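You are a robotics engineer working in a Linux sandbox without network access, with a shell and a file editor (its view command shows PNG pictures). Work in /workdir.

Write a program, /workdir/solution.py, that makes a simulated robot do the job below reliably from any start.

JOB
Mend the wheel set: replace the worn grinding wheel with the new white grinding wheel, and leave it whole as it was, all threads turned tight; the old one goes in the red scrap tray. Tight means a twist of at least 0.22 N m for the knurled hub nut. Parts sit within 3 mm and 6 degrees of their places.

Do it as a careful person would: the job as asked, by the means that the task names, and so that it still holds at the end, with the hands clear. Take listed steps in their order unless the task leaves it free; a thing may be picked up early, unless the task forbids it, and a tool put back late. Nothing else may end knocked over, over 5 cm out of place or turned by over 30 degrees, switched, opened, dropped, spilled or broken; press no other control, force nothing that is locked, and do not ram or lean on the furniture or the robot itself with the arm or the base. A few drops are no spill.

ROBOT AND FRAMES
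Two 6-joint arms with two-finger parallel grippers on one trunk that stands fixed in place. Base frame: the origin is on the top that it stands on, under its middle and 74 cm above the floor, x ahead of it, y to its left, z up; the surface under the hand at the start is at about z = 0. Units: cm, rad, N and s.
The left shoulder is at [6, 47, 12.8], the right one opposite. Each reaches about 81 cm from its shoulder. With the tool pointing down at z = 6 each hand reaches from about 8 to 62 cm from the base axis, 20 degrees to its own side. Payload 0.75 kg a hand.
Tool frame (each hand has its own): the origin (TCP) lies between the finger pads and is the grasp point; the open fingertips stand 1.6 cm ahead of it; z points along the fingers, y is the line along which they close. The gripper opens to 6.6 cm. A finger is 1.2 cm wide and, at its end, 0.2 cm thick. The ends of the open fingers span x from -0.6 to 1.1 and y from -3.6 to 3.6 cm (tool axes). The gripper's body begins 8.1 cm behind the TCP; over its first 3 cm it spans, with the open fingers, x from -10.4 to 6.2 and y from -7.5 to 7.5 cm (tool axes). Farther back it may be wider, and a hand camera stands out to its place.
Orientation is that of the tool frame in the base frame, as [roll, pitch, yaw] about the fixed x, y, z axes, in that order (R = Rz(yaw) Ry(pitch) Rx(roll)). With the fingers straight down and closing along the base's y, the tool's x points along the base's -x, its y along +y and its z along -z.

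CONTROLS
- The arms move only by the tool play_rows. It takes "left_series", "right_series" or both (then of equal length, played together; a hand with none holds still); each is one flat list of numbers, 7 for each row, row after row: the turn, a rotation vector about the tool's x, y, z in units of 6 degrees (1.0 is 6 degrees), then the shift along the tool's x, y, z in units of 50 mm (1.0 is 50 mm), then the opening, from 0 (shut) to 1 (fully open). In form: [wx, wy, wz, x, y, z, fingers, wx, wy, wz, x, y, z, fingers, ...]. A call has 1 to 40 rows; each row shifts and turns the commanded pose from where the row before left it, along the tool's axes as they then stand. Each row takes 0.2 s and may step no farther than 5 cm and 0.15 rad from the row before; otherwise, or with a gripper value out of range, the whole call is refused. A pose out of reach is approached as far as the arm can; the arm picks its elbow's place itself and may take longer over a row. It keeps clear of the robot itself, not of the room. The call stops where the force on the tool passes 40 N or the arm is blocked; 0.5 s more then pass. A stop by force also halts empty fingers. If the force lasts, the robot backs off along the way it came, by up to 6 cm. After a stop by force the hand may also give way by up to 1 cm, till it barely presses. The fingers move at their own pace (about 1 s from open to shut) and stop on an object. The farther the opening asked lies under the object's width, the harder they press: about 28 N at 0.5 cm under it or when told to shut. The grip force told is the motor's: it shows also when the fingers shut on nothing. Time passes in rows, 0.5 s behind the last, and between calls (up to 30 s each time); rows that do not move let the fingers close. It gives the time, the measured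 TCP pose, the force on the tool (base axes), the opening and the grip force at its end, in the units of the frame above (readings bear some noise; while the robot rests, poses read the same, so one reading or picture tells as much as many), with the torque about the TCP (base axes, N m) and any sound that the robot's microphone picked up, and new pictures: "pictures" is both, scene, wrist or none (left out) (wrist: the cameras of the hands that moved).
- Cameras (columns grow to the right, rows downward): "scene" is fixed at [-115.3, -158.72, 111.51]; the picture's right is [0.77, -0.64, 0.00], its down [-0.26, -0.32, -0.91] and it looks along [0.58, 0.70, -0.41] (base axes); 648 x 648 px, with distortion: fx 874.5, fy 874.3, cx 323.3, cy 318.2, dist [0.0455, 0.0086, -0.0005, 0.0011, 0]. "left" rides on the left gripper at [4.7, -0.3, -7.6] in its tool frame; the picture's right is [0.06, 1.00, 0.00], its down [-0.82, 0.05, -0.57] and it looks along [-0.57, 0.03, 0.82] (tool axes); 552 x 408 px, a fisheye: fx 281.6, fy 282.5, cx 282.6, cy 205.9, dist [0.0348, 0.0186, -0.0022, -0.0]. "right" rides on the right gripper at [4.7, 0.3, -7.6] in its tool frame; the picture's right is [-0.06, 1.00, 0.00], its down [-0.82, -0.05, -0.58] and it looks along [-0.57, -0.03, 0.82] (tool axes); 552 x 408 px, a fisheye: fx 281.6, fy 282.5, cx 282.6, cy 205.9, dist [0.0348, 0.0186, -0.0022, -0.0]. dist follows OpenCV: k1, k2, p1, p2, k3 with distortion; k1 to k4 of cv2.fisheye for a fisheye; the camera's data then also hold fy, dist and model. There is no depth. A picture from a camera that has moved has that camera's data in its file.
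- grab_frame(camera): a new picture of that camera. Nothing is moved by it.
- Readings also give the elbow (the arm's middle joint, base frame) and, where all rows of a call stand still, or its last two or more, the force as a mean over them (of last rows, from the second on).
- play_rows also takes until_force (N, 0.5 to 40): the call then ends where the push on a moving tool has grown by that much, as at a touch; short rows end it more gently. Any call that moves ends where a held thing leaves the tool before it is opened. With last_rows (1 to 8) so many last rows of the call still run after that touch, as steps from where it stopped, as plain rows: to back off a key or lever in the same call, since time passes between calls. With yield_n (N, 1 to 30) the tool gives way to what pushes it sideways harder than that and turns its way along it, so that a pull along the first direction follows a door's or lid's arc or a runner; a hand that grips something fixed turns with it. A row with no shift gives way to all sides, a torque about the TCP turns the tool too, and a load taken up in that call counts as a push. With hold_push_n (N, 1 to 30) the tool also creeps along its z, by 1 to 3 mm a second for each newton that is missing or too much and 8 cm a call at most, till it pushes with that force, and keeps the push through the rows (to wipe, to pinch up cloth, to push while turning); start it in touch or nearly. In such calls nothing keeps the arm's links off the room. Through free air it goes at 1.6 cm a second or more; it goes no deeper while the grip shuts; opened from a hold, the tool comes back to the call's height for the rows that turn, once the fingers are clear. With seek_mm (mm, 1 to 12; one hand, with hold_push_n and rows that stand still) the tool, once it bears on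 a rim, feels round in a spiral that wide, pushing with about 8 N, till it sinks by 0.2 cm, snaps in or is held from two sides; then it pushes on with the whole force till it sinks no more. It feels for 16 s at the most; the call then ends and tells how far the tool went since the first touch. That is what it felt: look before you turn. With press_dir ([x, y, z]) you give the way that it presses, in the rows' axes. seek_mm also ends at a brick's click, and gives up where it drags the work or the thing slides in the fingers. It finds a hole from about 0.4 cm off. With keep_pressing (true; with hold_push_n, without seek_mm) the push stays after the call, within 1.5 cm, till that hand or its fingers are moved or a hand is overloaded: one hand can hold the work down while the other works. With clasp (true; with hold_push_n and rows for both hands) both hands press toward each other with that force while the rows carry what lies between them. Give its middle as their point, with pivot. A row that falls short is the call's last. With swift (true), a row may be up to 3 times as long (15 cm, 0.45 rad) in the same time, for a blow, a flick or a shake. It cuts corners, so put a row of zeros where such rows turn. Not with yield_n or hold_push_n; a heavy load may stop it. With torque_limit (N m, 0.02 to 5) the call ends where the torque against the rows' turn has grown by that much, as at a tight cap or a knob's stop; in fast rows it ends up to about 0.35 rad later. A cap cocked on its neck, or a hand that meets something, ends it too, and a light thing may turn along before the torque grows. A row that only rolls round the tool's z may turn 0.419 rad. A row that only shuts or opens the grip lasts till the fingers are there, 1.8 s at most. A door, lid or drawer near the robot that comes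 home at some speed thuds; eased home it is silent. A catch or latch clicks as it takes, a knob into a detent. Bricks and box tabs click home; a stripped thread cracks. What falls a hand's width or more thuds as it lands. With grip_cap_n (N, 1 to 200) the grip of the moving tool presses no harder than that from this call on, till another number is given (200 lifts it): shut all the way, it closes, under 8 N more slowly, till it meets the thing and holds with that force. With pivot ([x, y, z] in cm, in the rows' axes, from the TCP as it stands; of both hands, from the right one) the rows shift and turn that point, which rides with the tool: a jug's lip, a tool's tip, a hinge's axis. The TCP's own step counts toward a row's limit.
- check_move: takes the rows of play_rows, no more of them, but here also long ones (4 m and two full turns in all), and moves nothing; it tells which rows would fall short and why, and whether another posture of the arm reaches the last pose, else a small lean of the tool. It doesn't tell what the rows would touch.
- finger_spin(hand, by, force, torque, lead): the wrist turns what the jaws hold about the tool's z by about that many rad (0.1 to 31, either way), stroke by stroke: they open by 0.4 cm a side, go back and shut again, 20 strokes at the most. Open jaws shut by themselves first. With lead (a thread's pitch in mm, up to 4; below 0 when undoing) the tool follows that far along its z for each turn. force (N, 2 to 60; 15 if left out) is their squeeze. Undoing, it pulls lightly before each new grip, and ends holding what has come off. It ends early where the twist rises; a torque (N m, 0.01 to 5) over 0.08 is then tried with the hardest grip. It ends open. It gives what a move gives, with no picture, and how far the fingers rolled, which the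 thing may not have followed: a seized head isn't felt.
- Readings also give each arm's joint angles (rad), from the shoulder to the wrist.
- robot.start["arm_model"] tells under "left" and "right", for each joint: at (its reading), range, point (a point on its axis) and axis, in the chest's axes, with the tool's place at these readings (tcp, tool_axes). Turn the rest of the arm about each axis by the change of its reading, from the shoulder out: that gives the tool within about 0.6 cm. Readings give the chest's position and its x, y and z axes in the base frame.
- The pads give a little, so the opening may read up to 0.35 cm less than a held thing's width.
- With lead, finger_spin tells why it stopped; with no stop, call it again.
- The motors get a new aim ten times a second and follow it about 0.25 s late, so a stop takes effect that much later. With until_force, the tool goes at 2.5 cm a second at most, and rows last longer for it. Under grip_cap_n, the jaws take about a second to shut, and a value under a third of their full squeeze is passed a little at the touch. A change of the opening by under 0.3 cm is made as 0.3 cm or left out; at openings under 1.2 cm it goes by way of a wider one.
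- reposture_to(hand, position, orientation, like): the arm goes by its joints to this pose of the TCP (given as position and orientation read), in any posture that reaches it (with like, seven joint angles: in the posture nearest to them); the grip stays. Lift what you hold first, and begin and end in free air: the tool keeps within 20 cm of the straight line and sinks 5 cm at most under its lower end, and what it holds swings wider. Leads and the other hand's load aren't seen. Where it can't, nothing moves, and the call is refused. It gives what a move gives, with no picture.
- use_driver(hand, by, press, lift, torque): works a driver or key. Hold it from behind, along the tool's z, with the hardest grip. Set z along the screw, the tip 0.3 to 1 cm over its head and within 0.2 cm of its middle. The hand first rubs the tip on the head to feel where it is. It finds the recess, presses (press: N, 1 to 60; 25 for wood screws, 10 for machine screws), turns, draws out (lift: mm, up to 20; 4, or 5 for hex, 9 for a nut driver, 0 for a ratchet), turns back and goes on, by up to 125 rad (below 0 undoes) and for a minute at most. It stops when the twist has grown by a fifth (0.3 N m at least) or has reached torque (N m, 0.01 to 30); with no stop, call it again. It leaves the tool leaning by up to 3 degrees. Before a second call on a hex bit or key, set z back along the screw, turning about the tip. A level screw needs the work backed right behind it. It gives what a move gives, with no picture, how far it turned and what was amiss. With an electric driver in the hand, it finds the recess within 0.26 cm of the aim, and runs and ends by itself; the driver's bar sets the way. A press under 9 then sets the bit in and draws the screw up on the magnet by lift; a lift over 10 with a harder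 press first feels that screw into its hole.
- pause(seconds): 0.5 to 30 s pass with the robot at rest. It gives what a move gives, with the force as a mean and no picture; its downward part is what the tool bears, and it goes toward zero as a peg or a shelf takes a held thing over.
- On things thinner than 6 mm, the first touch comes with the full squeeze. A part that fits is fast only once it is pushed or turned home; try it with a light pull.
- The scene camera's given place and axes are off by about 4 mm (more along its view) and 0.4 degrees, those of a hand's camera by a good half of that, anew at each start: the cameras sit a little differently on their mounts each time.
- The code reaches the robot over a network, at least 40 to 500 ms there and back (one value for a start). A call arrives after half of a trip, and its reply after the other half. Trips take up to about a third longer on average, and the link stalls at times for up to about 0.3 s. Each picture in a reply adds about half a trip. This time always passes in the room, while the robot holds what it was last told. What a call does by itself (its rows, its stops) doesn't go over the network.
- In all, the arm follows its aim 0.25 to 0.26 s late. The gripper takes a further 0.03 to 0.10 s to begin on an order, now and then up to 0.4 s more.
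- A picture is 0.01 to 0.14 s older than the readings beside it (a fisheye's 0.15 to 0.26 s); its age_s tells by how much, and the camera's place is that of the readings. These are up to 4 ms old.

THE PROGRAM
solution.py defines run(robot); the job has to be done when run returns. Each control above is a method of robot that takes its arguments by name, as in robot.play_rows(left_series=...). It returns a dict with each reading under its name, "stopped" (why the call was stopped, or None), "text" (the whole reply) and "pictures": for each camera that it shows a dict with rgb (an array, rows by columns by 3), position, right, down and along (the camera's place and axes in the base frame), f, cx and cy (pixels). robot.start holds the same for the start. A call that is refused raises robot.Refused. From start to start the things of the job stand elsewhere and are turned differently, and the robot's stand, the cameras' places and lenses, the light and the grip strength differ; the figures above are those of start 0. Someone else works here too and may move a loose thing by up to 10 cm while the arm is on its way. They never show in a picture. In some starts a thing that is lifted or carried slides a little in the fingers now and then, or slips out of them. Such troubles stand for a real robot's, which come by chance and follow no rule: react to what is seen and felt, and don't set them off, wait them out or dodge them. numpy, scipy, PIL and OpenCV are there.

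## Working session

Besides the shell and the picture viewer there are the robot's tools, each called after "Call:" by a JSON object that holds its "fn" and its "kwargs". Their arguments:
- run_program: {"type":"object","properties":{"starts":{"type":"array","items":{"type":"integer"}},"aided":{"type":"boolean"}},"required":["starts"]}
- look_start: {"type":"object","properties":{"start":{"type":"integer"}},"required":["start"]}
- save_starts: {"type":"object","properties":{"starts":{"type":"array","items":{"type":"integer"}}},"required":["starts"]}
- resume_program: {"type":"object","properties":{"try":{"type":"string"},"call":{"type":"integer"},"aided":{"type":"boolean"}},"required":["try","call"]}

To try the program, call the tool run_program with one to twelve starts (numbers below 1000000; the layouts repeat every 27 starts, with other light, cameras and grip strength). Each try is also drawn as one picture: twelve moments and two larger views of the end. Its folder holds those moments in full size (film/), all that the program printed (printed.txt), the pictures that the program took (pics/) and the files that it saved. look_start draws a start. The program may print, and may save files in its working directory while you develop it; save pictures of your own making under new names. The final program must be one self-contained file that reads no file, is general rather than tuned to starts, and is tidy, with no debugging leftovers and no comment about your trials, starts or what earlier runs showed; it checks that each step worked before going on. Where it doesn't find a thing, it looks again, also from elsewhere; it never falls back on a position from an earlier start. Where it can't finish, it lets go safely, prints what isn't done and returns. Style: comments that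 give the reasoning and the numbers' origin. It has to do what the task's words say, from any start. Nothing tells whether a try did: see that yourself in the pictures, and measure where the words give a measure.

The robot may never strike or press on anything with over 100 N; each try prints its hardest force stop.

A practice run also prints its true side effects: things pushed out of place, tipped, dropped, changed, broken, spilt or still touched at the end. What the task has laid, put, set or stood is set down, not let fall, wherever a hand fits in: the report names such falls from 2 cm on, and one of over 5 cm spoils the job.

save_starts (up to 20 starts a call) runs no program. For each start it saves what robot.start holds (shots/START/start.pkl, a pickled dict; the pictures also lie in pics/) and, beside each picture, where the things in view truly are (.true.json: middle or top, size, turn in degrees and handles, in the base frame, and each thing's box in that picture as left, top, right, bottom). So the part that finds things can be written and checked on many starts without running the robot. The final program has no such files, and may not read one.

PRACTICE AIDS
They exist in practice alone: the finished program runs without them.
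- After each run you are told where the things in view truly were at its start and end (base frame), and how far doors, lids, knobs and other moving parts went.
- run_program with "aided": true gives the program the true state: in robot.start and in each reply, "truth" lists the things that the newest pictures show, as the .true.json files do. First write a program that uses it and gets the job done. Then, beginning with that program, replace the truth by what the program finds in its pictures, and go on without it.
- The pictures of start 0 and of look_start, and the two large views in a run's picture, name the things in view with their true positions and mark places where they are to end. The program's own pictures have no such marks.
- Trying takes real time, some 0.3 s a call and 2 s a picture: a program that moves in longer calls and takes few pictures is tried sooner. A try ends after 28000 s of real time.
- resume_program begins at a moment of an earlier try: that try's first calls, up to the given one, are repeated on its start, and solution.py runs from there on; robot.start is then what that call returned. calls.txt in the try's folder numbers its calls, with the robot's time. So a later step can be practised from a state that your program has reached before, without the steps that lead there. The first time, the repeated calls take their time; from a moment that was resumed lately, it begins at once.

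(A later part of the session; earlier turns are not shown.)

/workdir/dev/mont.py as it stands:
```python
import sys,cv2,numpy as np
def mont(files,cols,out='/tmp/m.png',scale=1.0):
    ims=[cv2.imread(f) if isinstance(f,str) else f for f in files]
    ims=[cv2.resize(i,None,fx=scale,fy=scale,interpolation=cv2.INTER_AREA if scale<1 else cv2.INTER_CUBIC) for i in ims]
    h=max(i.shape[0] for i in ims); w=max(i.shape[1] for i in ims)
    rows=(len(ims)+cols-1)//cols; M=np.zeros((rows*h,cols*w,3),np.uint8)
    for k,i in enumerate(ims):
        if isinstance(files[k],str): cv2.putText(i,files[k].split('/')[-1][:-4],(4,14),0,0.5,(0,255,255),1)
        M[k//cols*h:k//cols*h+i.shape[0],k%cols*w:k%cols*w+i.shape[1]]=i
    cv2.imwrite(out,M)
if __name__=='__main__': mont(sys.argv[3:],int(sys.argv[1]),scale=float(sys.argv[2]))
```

```bash
cd /workdir; for s in 26 15; do echo ==== $s; awk '/saved s03/{f=1} f' runs/029_start$s/log.txt | grep -v "stops so far: ., the hardest at 40 N'\]$\|search pink wheel [2-9]" | cut -c1-230 | head -48; done
```

```text
==== 26
#157 274s saved s03
#157 274s PICK pink wheel left bearing 68 roll 0 clear 2.5 [ 0.72 -0.09  2.42  1.62  1.23 -0.7 ]
#161 281s    check_move  ['every row is in reach']
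#164 286s   ease left True z 11.38 lag [ 0.02  0.05 -0.06] gap 2.78 
#165 288s   ease left True z 11.38 lag [ 0.06  0.03 -0.02] gap 2.78 
#167 290s   ease left True z 12.46 lag [ 0.08 -0.09  0.16] gap 1.28 true [ 0.   0.  12.6] tilt 1
#168 292s   ease left True z 14.68 lag [ 0.02 -0.03  0.03] gap 1.28 true [ 0.   0.  14.8] tilt 2
#169 295s   ease left True z 19.12 lag [ 0.06 -0.07  0.17] gap 1.28 true [ 0.   0.  19.2] tilt 2
#170 295s    check_move  ['every row is in reach']
#175 304s   grip [-0.    0.61  5.68] [ -0.21 -57.3    0.  ] pink wheel [15.02 33.71 14.47] err [ 0.18 -0.03 -0.  ] tilt 13.7/14 true [14.2, 33.7, 15.1] slack [ 0.05 -0.03  0.02]
#175 304s   search rest 1 [14.57 34.01 -0.    0.  ] 0.91
#175 304s   refind True rest [14.69 33.22 -0.  ] err [ 0.16 -0.22 -0.  ] tilt 0.0/0 true [14.0, 33.5, 2.3]
#175 304s LOWER pink wheel [14.69 33.22  3.4 ] bearing 45 clear 1.6 [-0.23  0.01  2.21  0.53  2.03 -1.06]
#179 311s   nudge [ 0.05 -0.23  0.57]
#180 312s   ease left False z 6.74 lag [0. 0. 0.] gap 2.14 true [ 0.5 31.1  6. ] tilt 31
#181 312s       TRUTH pink grinding wheel [13.6 33.7  5.9] -> [14.5 31.5  4.3] 30
#182 313s       TRUTH pink grinding wheel [14.5 31.5  4.3] -> [13.8 29.   3.5] 24
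#182 316s PRINT Trying again, since the pink wheel is not in the fingers.
#183 316s LOCATE pink wheel [15.01 32.88  5.  ] err [0.6  3.83 2.13] tilt 11.8/24 true [13.8, 29.0, 3.5]
#226 421s REFUSED reposture_to it found no way there; nothing moved
#226 421s REFUSED reposture_to it found no way there; nothing moved
#243 489s   search pink wheel 10 [12.52 25.92  0.    0.  ] 0.45
#243 489s   search pink wheel 10 [13.74  3.55 10.7   0.  ] 0.22
#243 489s   search pink wheel 10 [10.42  8.33  8.2   0.  ] 0.25
#243 489s   search pink wheel 10 None 0.0
#243 489s   search pink wheel 10 [  1.64 -14.66   1.6    0.  ] 0.15
#243 489s   search pink wheel 10 [29.59  0.36  1.5   0.  ] 0.14
#243 489s   search pink wheel 10 [27.41  8.6   2.    0.  ] 0.14
#243 489s   search pink wheel 10 [ 32.13 -19.91   0.4    0.  ] 0.13
#243 489s   search pink wheel 10 [ 7.17 21.68  4.7   0.  ] 0.35
#243 489s   search pink wheel 10 [ 1.06 21.16  3.4   0.  ] 0.36
#243 489s   search pink wheel 10 [14.73 31.96  3.4   0.  ] 0.44
#243 489s   search pink wheel 10 [29.81 18.39  3.4   0.  ] 0.15
#243 489s STOPPED the pink wheel is lost Traceback (most recent call last):
  File "solution.py", line 1969, in run
    try: stage()
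         ~~~~~^^
  File "solution.py", line 1812, in work
    self.bring(self.room.named(name)[0], where)
    ~~~~~~~~~~^^^^^^^^^^^^^^^^^^^^^^^^^^^^^^^^^
  File "solution.py", line 1913, in g
    r=f(s,*a,**k)
  File "solution.py", line 1796, in bring
    self.locate(part)
    ~~~~~~~~~~~^^^^^^
  File "solution.py", line 1913, in g
    r=f(s,*a,**k)
  File "solution.py", line 1775, in locate
==== 15
#156 258s saved s03
#156 258s PICK pink wheel left bearing 68 roll 0 clear 2.5 [ 0.7  -0.1   2.42  1.68  1.23 -0.74]
#160 264s    check_move  ['every row is in reach']
#163 269s   ease left True z 11.41 lag [ 0.    0.1  -0.03] gap 2.77 
#164 271s   ease left True z 11.26 lag [ 0.05  0.13 -0.14] gap 2.77 
#167 274s   ease left True z 11.99 lag [ 0.13 -0.07 -0.31] gap 1.29 true [ 0.  -0.1 12.1] tilt 1
#168 276s   ease left True z 14.60 lag [ 0.08 -0.02 -0.05] gap 1.29 true [ 0.   0.  14.7] tilt 1
#169 279s   ease left True z 19.08 lag [ 0.2  -0.12  0.12] gap 1.29 true [ 0.1 -0.1 19.2] tilt 1
#170 279s    check_move  ['every row is in reach']
#175 288s   grip [0.04 0.63 5.69] [ -0.15 -57.29   0.27] pink wheel [14.83 33.74 14.38] err [-0.08 -0.03  0.01] tilt 13.9/14 true [14.3, 33.7, 15.0] slack [-0.02  0.    0.01]
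#175 288s   search rest 1 [14.35 33.72 -0.    0.  ] 0.95
#175 288s   refind True rest [14.42 33.33 -0.  ] err [-0.08 -0.12 -0.  ] tilt 0.0/0 true [14.0, 33.5, 2.3]
#175 288s LOWER pink wheel [14.42 33.33  3.4 ] bearing 45 clear 1.7 [-0.26  0.01  2.21  0.59  2.03 -1.11]
#180 295s   ease left True z 6.61 lag [ 0.15 -0.02  0.54] gap 2.26 true [ 0.9 31.1  5.8] tilt 30
#182 299s PRINT Trying again, since the pink wheel is not in the fingers.
#183 299s LOCATE pink wheel [14.84 33.39  4.75] err [-0.86 -0.67 -5.21] tilt 12.9/49 true [15.1, 34.0, 10.6]
#185 303s    reposture_to stopped (left hand): the held thing left the tool; the commanded pose is now the measured one []
#186 303s       TRUTH pink grinding wheel [22.2 33.4  7.8] -> [23.6 22.5  3.3] 159
#192 310s   refind False pink wheel [24.83 23.12  0.  ] err [ 0.73  0.57 -2.55] tilt 0.0/159 true [23.6, 22.6, 3.2]
#192 310s LOCATED pink wheel [24.83 23.12  0.  ] err [ 0.73  0.57 -2.55] tilt 0.0/159 true [23.6, 22.6, 3.2] None
#192 310s PICK pink wheel left bearing 53 roll 180 clear 2.5 [0.1  0.02 1.93 0.72 1.69 2.49]
#197 318s   search pink wheel 1 [21.58 22.02  0.    0.  ] 0.71
#197 318s   refind True pink wheel [21.6  21.81 -0.  ] err [-2.5  -0.74 -2.55] tilt 0.0/159 true [23.6, 22.6, 3.2]
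#197 318s PICK pink wheel left bearing 53 roll 180 clear 2.5 [ 0.16 -0.08  2.04  0.74  1.65  2.51]
#201 322s   search pink wheel 1 [22.23 21.99 -0.    0.  ] 0.73
#201 322s   refind True pink wheel [22.55 21.91 -0.  ] err [-1.54 -0.64 -2.55] tilt 0.0/159 true [23.6, 22.6, 3.2]
#202 322s    check_move  ['every row is in reach']
#204 325s       TRUTH pink grinding wheel [23.6 22.5  3.3] -> [23.  22.2  3.1] 160
#204 326s   ease left True z 6.24 lag [ 0.18  0.11 -0.05] gap 6.59 
#205 326s       TRUTH pink grinding wheel [23.  22.2  3.1] -> [21.2 21.5  3.1] 161
#205 330s   ease left True z 7.26 lag [-0.07  0.02 -0.04] gap 6.59 
#206 330s       TRUTH pink grinding wheel [21.2 21.5  3.1] -> [20.8 20.8  3.8] 154
#208 333s       TRUTH pink grinding wheel [20.8 20.8  3.8] -> [21.  20.7  4.6] 151
#208 335s   ease left True z 8.56 lag [-0.   -0.09  0.08] gap 1.29 true [ 8.  18.2  4.6] tilt 151
#209 336s   ease left True z 10.98 lag [ 0.02 -0.1   0.13] gap 1.29 true [ 8.1 18.1  7. ] tilt 151
#210 340s   ease left True z 16.90 lag [ 0.   -0.12  0.15] gap 1.29 true [ 8.  18.1 13. ] tilt 151
#211 340s    check_move  ['every row is in reach']
#218 351s   grip [-0.06 -0.73  8.14] [-0.16 57.28  1.19] pink wheel [12.96 31.97 13.78] err [0.04 0.01 0.01] tilt 14.9/165 true [12.3, 31.9, 14.4] slack [-0.01 -0.01  0.08]
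#218 351s   search rest 1 [14.51 32.88 -0.    0.  ] 0.73
#218 351s   refind True rest [14.35 33.53 -0.  ] err [-0.05 -0.02 -0.  ] tilt 0.0/0 true [13.9, 33.6, 2.3]
#218 351s LOWER pink wheel [14.35 33.53  3.4 ] bearing 45 clear 1.7 [-0.25  0.01  2.21  0.59  2.03  2.03]
#222 356s       TRUTH pink grinding wheel [13.8 33.4  7.7] -> [15.  29.5  3.6] 155
#222 358s    play_rows stopped in row 3 (left hand): the held thing left the tool; the commanded pose is now the measured one []
#222 358s   ease left False z 6.29 lag [0. 0. 0.] gap 0.0 true [ 2.  27.   3.6] tilt 155
#224 362s PRINT Trying again, since the pink wheel is not in the fingers.
#225 362s LOCATE pink wheel [14.97 33.9   3.62] err [-0.67  4.35  0.65] tilt 15.3/155 true [15.0, 29.5, 3.6]
#275 471s REFUSED reposture_to it found no way there; nothing moved
#275 471s REFUSED reposture_to it found no way there; nothing moved
```

```bash
cd /workdir; echo === 1; grep -A8 "saved s04\|saved s07" runs/029_start1/log.txt | cut -c1-200;  grep "LOWER spacer\|refind True spacer" runs/029_start1/log.txt | head -3| cut -c1-200; echo === 19; grep -v "ease\|roll\|check_move" runs/029_start19/log.txt | head -40 | cut -c1-200;  grep -B3 -A3 "no way was" runs/029_start19/log.txt | cut -c1-200; grep -h "SCREWED\|END" runs/029_*/log.txt | cut -c1-200
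```

```text
=== 1
#170 360s saved s04
#170 360s PICK spacer left bearing 135 roll 0 clear 2.5 [1.43 0.31 1.22 0.01 1.62 0.62]
#174 366s    check_move  ['every row is in reach']
#176 370s   ease left True z 12.22 lag [0.05 0.01 0.02] gap 6.57 
#177 372s   ease left True z 10.85 lag [ 0.05 -0.1   0.05] gap 6.57 
#179 376s   ease left True z 11.59 lag [ 0.05 -0.02 -0.38] gap 5.74 true [ 0.   0.  10.2] tilt 0
#180 378s   ease left True z 13.95 lag [ 0.04 -0.04 -0.36] gap 5.74 true [ 0.   0.  12.6] tilt 0
#181 381s   ease left True z 18.01 lag [ 0.04 -0.02 -0.21] gap 5.74 true [ 0.   0.1 16.6] tilt 0
#182 383s   ease left True z 20.85 lag [ 0.04 -0.03 -0.1 ] gap 5.74 true [ 0.   0.1 19.5] tilt 0
--
#251 530s saved s07
#251 530s PICK spacer left bearing 30 roll 0 clear 2.2 [ 1.56 -0.26  2.33  0.01  1.08 -1.08]
#254 537s       TRUTH green wheel spacer [ 6.1 22.5  1.3] -> [ 4.7 28.2  1.3] 0
#256 539s   search spacer 1 [ 4.44 28.35  0.    0.  ] 0.95
#256 539s   refind True spacer [ 4.57 28.42  0.  ] err [-0.16  0.03 -0.05] tilt 0.0/0 true [4.7, 28.2, 1.3]
#256 539s PRINT Trying again, since no way was found to move the spacer.
#257 539s LOCATE spacer [ 4.57 28.42  0.  ] err [-0.16  0.03 -0.05] tilt 0.0/0 true [4.7, 28.2, 1.3]
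#265 554s   search spacer 2 [ 4.79 28.09  0.    0.  ] 0.87
#265 554s   search spacer 2 None 0.0
#186 388s LOWER spacer [ 6.03 22.7   0.  ] bearing 150 clear 2.2 [ 1.56 -0.26  2.33  0.01  1.08  1.02]
#192 398s   refind True spacer [ 6.11 22.72  0.  ] err [-0.02  0.02 -0.05] tilt 0.0/0 true [6.1, 22.5, 1.3]
#256 539s   refind True spacer [ 4.57 28.42  0.  ] err [-0.16  0.03 -0.05] tilt 0.0/0 true [4.7, 28.2, 1.3]
=== 19
#4 6s   search pink wheel 1 [11.49  3.56 10.7   0.  ] 0.78
#6 9s       TRUTH wheel rest [ 11.  -28.5   2.3] -> [ -3.  -13.5   2.3] 0
#6 9s       TRUTH wheel rest [ -3.  -13.5   2.3] -> [ 15.7 -15.6   2.3] 0
#51 100s   search leaflet 12 [-14.08   4.07  -0.     3.08] 0.95
#51 100s   search tray 12 [ 9.23 23.61  0.    1.8 ] 0.83
#51 100s   search white wheel 12 [ 15.96 -15.53   3.4    0.  ] 0.86
#51 100s   search rest 12 [ -2.79 -13.43   0.     0.  ] 0.89
#51 100s   search rest 12 [ 11.17 -28.13   0.     0.  ] 0.81
#51 100s   search rest 12 [ 42.04 -16.93   0.     0.  ] 0.49
#51 100s SHIFT [ 0.32  0.05 -0.  ] cpu 36.978654057
#51 100s saved s00
#98 229s   grip [-0.13  0.    2.05] [  0.   -0.  -57.3] nut [-5.74 14.63  6.16] err [ 0.03  0.07 -0.14] tilt 0.5/0 true [-6.1, 14.5, 7.3] slack [-0.01 -0.    0.  ]
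#98 229s LOWER nut [-5.68 14.55  0.  ] bearing 15 clear 2.5 [ 1.91  0.06  1.99 -0.    1.11 -0.96]
#99 229s       TRUTH knurled hub nut [-6.1 14.5  7.3] -> [-6.  14.5  2.3] 0
#100 232s       TRUTH knurled hub nut [-6.  14.5  2.3] -> [-6.  14.5  1.1] 0
#104 238s   search nut 1 [-5.51 14.76  0.    0.  ] 0.88
#104 238s   refind True nut [-5.56 14.65 -0.  ] err [ 0.12  0.1  -0.  ] tilt 0.0/0 true [-6.0, 14.5, 1.0]
#104 238s saved s01
#122 271s   grip [-0.12  0.01  1.67] [  0.    0.  -57.3] collar [ -3.59 -25.53   6.71] err [-0.11  0.02 -0.14] tilt 0.2/0 true [-3.8, -25.6, 7.6] slack [ 0.04 -0.05 -0.02]
#122 271s LOWER collar [ -3.68 -25.45   0.  ] bearing 135 clear 2.5 [ 2.01 -0.28  2.37 -0.01  1.03  2.79]
#123 271s       TRUTH brass thrust collar [ -3.8 -25.6   7.6] -> [ -4.  -25.6   2.1] 0
#124 274s       TRUTH brass thrust collar [ -4.  -25.6   2.1] -> [ -4.  -25.6   0.8] 0
#128 280s   search collar 1 [ -3.89 -25.35   0.     0.  ] 0.98
#128 280s   refind True collar [ -3.82 -25.48  -0.  ] err [-0.14  0.07 -0.05] tilt 0.0/0 true [-4.0, -25.6, 0.8]
#128 280s saved s02
#144 311s   grip [-0.27  0.06  2.19] [ -0.    0.  -57.3] flange [-11.67  32.81   6.21] err [ 0.11  0.26 -0.29] tilt 0.3/0 true [-12.1, 32.5, 7.3] slack [-0.04 -0.01 -0.03]
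#144 311s LOWER flange [-11.68  32.55   0.  ] bearing 255 clear 2.5 [ 2.45 -0.31  2.39 -0.    1.08 -2.52]
#145 311s       TRUTH steel flange [-12.1  32.4   7.3] -> [-12.2  32.2   2.4] 0
#146 313s       TRUTH steel flange [-12.2  32.2   2.4] -> [-12.1  32.1   1.1] 0
#147 315s       TRUTH steel flange [-12.1  32.1   1.1] -> [-12.1  32.2   0.8] 0
#150 320s   search flange 1 [-11.81  31.98   0.     0.  ] 0.79
#150 320s   refind True flange [-11.65  32.21  -0.  ] err [ 0.13 -0.05 -0.  ] tilt 0.0/0 true [-12.1, 32.2, 0.8]
#150 320s saved s03
#170 362s   grip [0.06 0.67 5.75] [ -0.09 -57.29   0.31] pink wheel [ -3.03 -13.7   14.4 ] err [-0.15 -0.03 -0.07] tilt 13.9/14 true [-3.1, -13.6, 15.1] slack [-0.06 -0.05 -0.08]
#170 362s   search rest 1 [ -2.86 -15.05  -0.     0.  ] 0.74
#170 362s   refind True rest [ -3.5  -15.04  -0.  ] err [-0.82 -1.59 -0.  ] tilt 0.0/0 true [-3.0, -13.5, 2.3]
#179 381s   grip [0.07 0.76 5.79] [ -0.39 -57.29   0.98] pink wheel [ -3.7  -15.29  14.39] err [-0.02 -0.01 -0.09] tilt 14.7/14 true [-3.9, -15.2, 15.1] slack [ 0.01 -0.01 -0.12]
#179 381s   search rest 1 [ -2.36 -12.36  -0.     0.  ] 0.44
#179 381s   refind False rest [ -3.5  -15.04  -0.  ] err [-0.82 -1.59 -0.  ] tilt 0.0/0 true [-3.0, -13.5, 2.3]
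#179 381s PRINT Trying again, since the rest is not where it was.
#196 417s   search pink wheel 1 [ -3.07 -13.64   3.4    0.  ] 0.92
#196 417s   refind True pink wheel [ -3.04 -13.72   3.4 ] err [-0.06  0.03 -0.05] tilt 0.0/0 true [-3.3, -13.8, 4.1]
#196 417s saved s04
#196 417s PRINT Trying again, since no way was found to move the spacer.
#197 417s LOCATE spacer [12.32  2.55  8.2 ] err [ 0.   -0.   -0.05] tilt 0.0/0 true [12.0, 2.5, 9.5]
#206 448s   search spacer 2 [16.91 -7.72  0.    0.  ] 0.22
#206 448s   search spacer 2 [12.29  2.41  8.2   0.  ] 0.79
#346 674s END [('spacer', 'hub'), ('pink wheel', 'hub'), ('flange', 'hub'), ('collar', 'hub'), ('nut', 'hub')] cpu 76.022097566 wall 723.0390219688416
#293 542s END [('pink wheel', 'rest'), ('spacer', 'aside'), ('worn wheel', 'tray'), ('white wheel', 'hub'), ('spacer', 'hub'), ('pink wheel', 'hub'), ('flange', 'hub'), ('collar', 'hub'), ('nut', 'hub
#475 1005s SCREWED True
#480 1013s END [] cpu 101.181701813 wall 949.6512224674225
#245 508s END [('pink wheel', 'rest'), ('spacer', 'aside'), ('worn wheel', 'tray'), ('white wheel', 'hub'), ('spacer', 'hub'), ('pink wheel', 'hub'), ('flange', 'hub'), ('collar', 'hub'), ('nut', 'hub
#454 765s SCREWED True
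#459 771s END [] cpu 71.502685073 wall 781.3467996120453
#436 788s SCREWED True
#441 795s END [] cpu 62.622452368 wall 795.2660036087036
```

```bash
cd /workdir; ls runs/029_start26/pics | grep png | tr '\n' ' '; ls runs/029_start26/*.jpg | tail -3; python3 dev/mont.py 2 1.6 runs/029_start26/v08_refindrest.jpg $(ls runs/029_start26/pics/2[0-4]*.png | head -5)
```

```text
000_left.png 000_right.png 000_scene.png 006_left.png 014_left.png 019_left.png 024_left.png 029_left.png 038_left.png 045_right.png 051_right.png 057_right.png 063_right.png 069_right.png 074_right.png 133_left.png 140_left.png 156_left.png 163_left.png 180_right.png 187_right.png 207_right.png 216_scene.png 220_left.png 224_right.png 230_left.png 237_right.png 245_left.png 253_right.png 261_left.png 271_right.png 279_left.png 285_right.png runs/029_start26/v06_refindflange.jpg
runs/029_start26/v07_grippinkwheel.jpg
runs/029_start26/v08_refindrest.jpg
```

View /tmp/m.png

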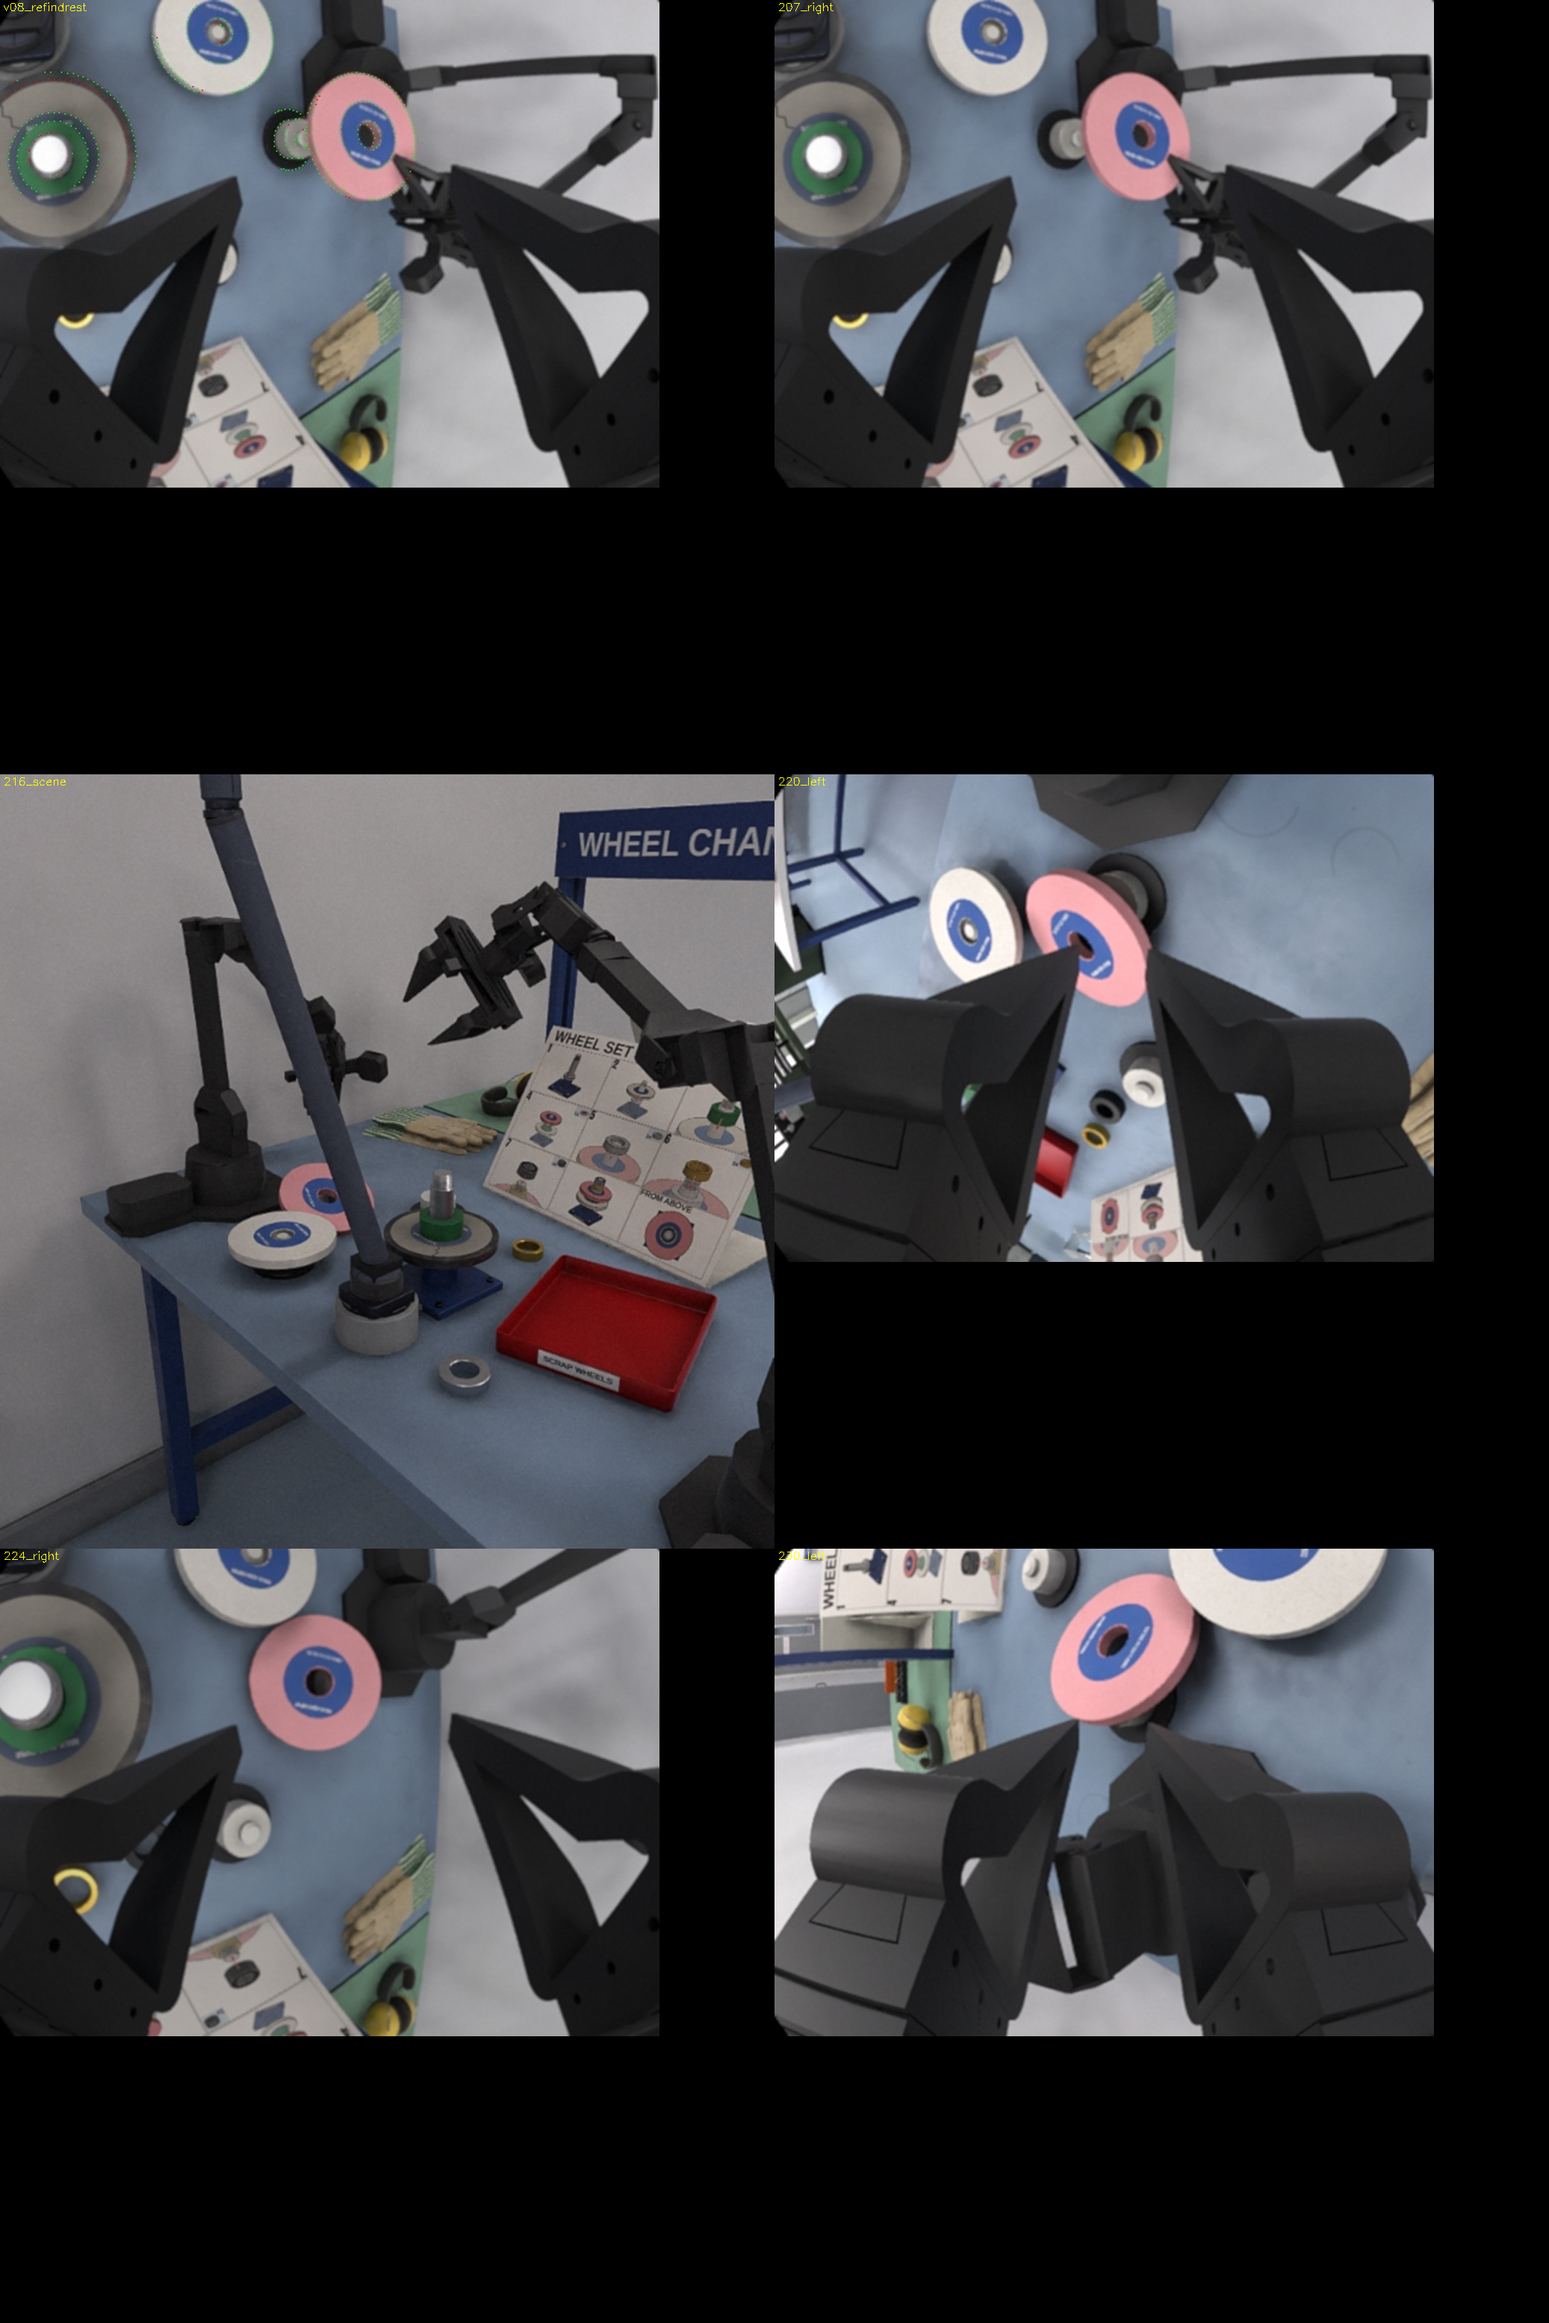

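```bash
cd /workdir; ls; wc -l src/*; cat dev/build.sh
```

```text
__pycache__
dev
old
pics
runs
shots
solution.py
src
start0
  201 src/10_geometry.py
  172 src/20_things.py
  264 src/30_vision.py
  221 src/40_arm.py
  128 src/50_room.py
  254 src/60_ways.py
  165 src/70_survey.py
  291 src/80_handling.py
  152 src/90_job.py
 1848 total
#!/bin/sh
# usage: build.sh [extra files]
cd /workdir; cat src/*.py "$@" > solution.py; python3 -m py_compile solution.py
```

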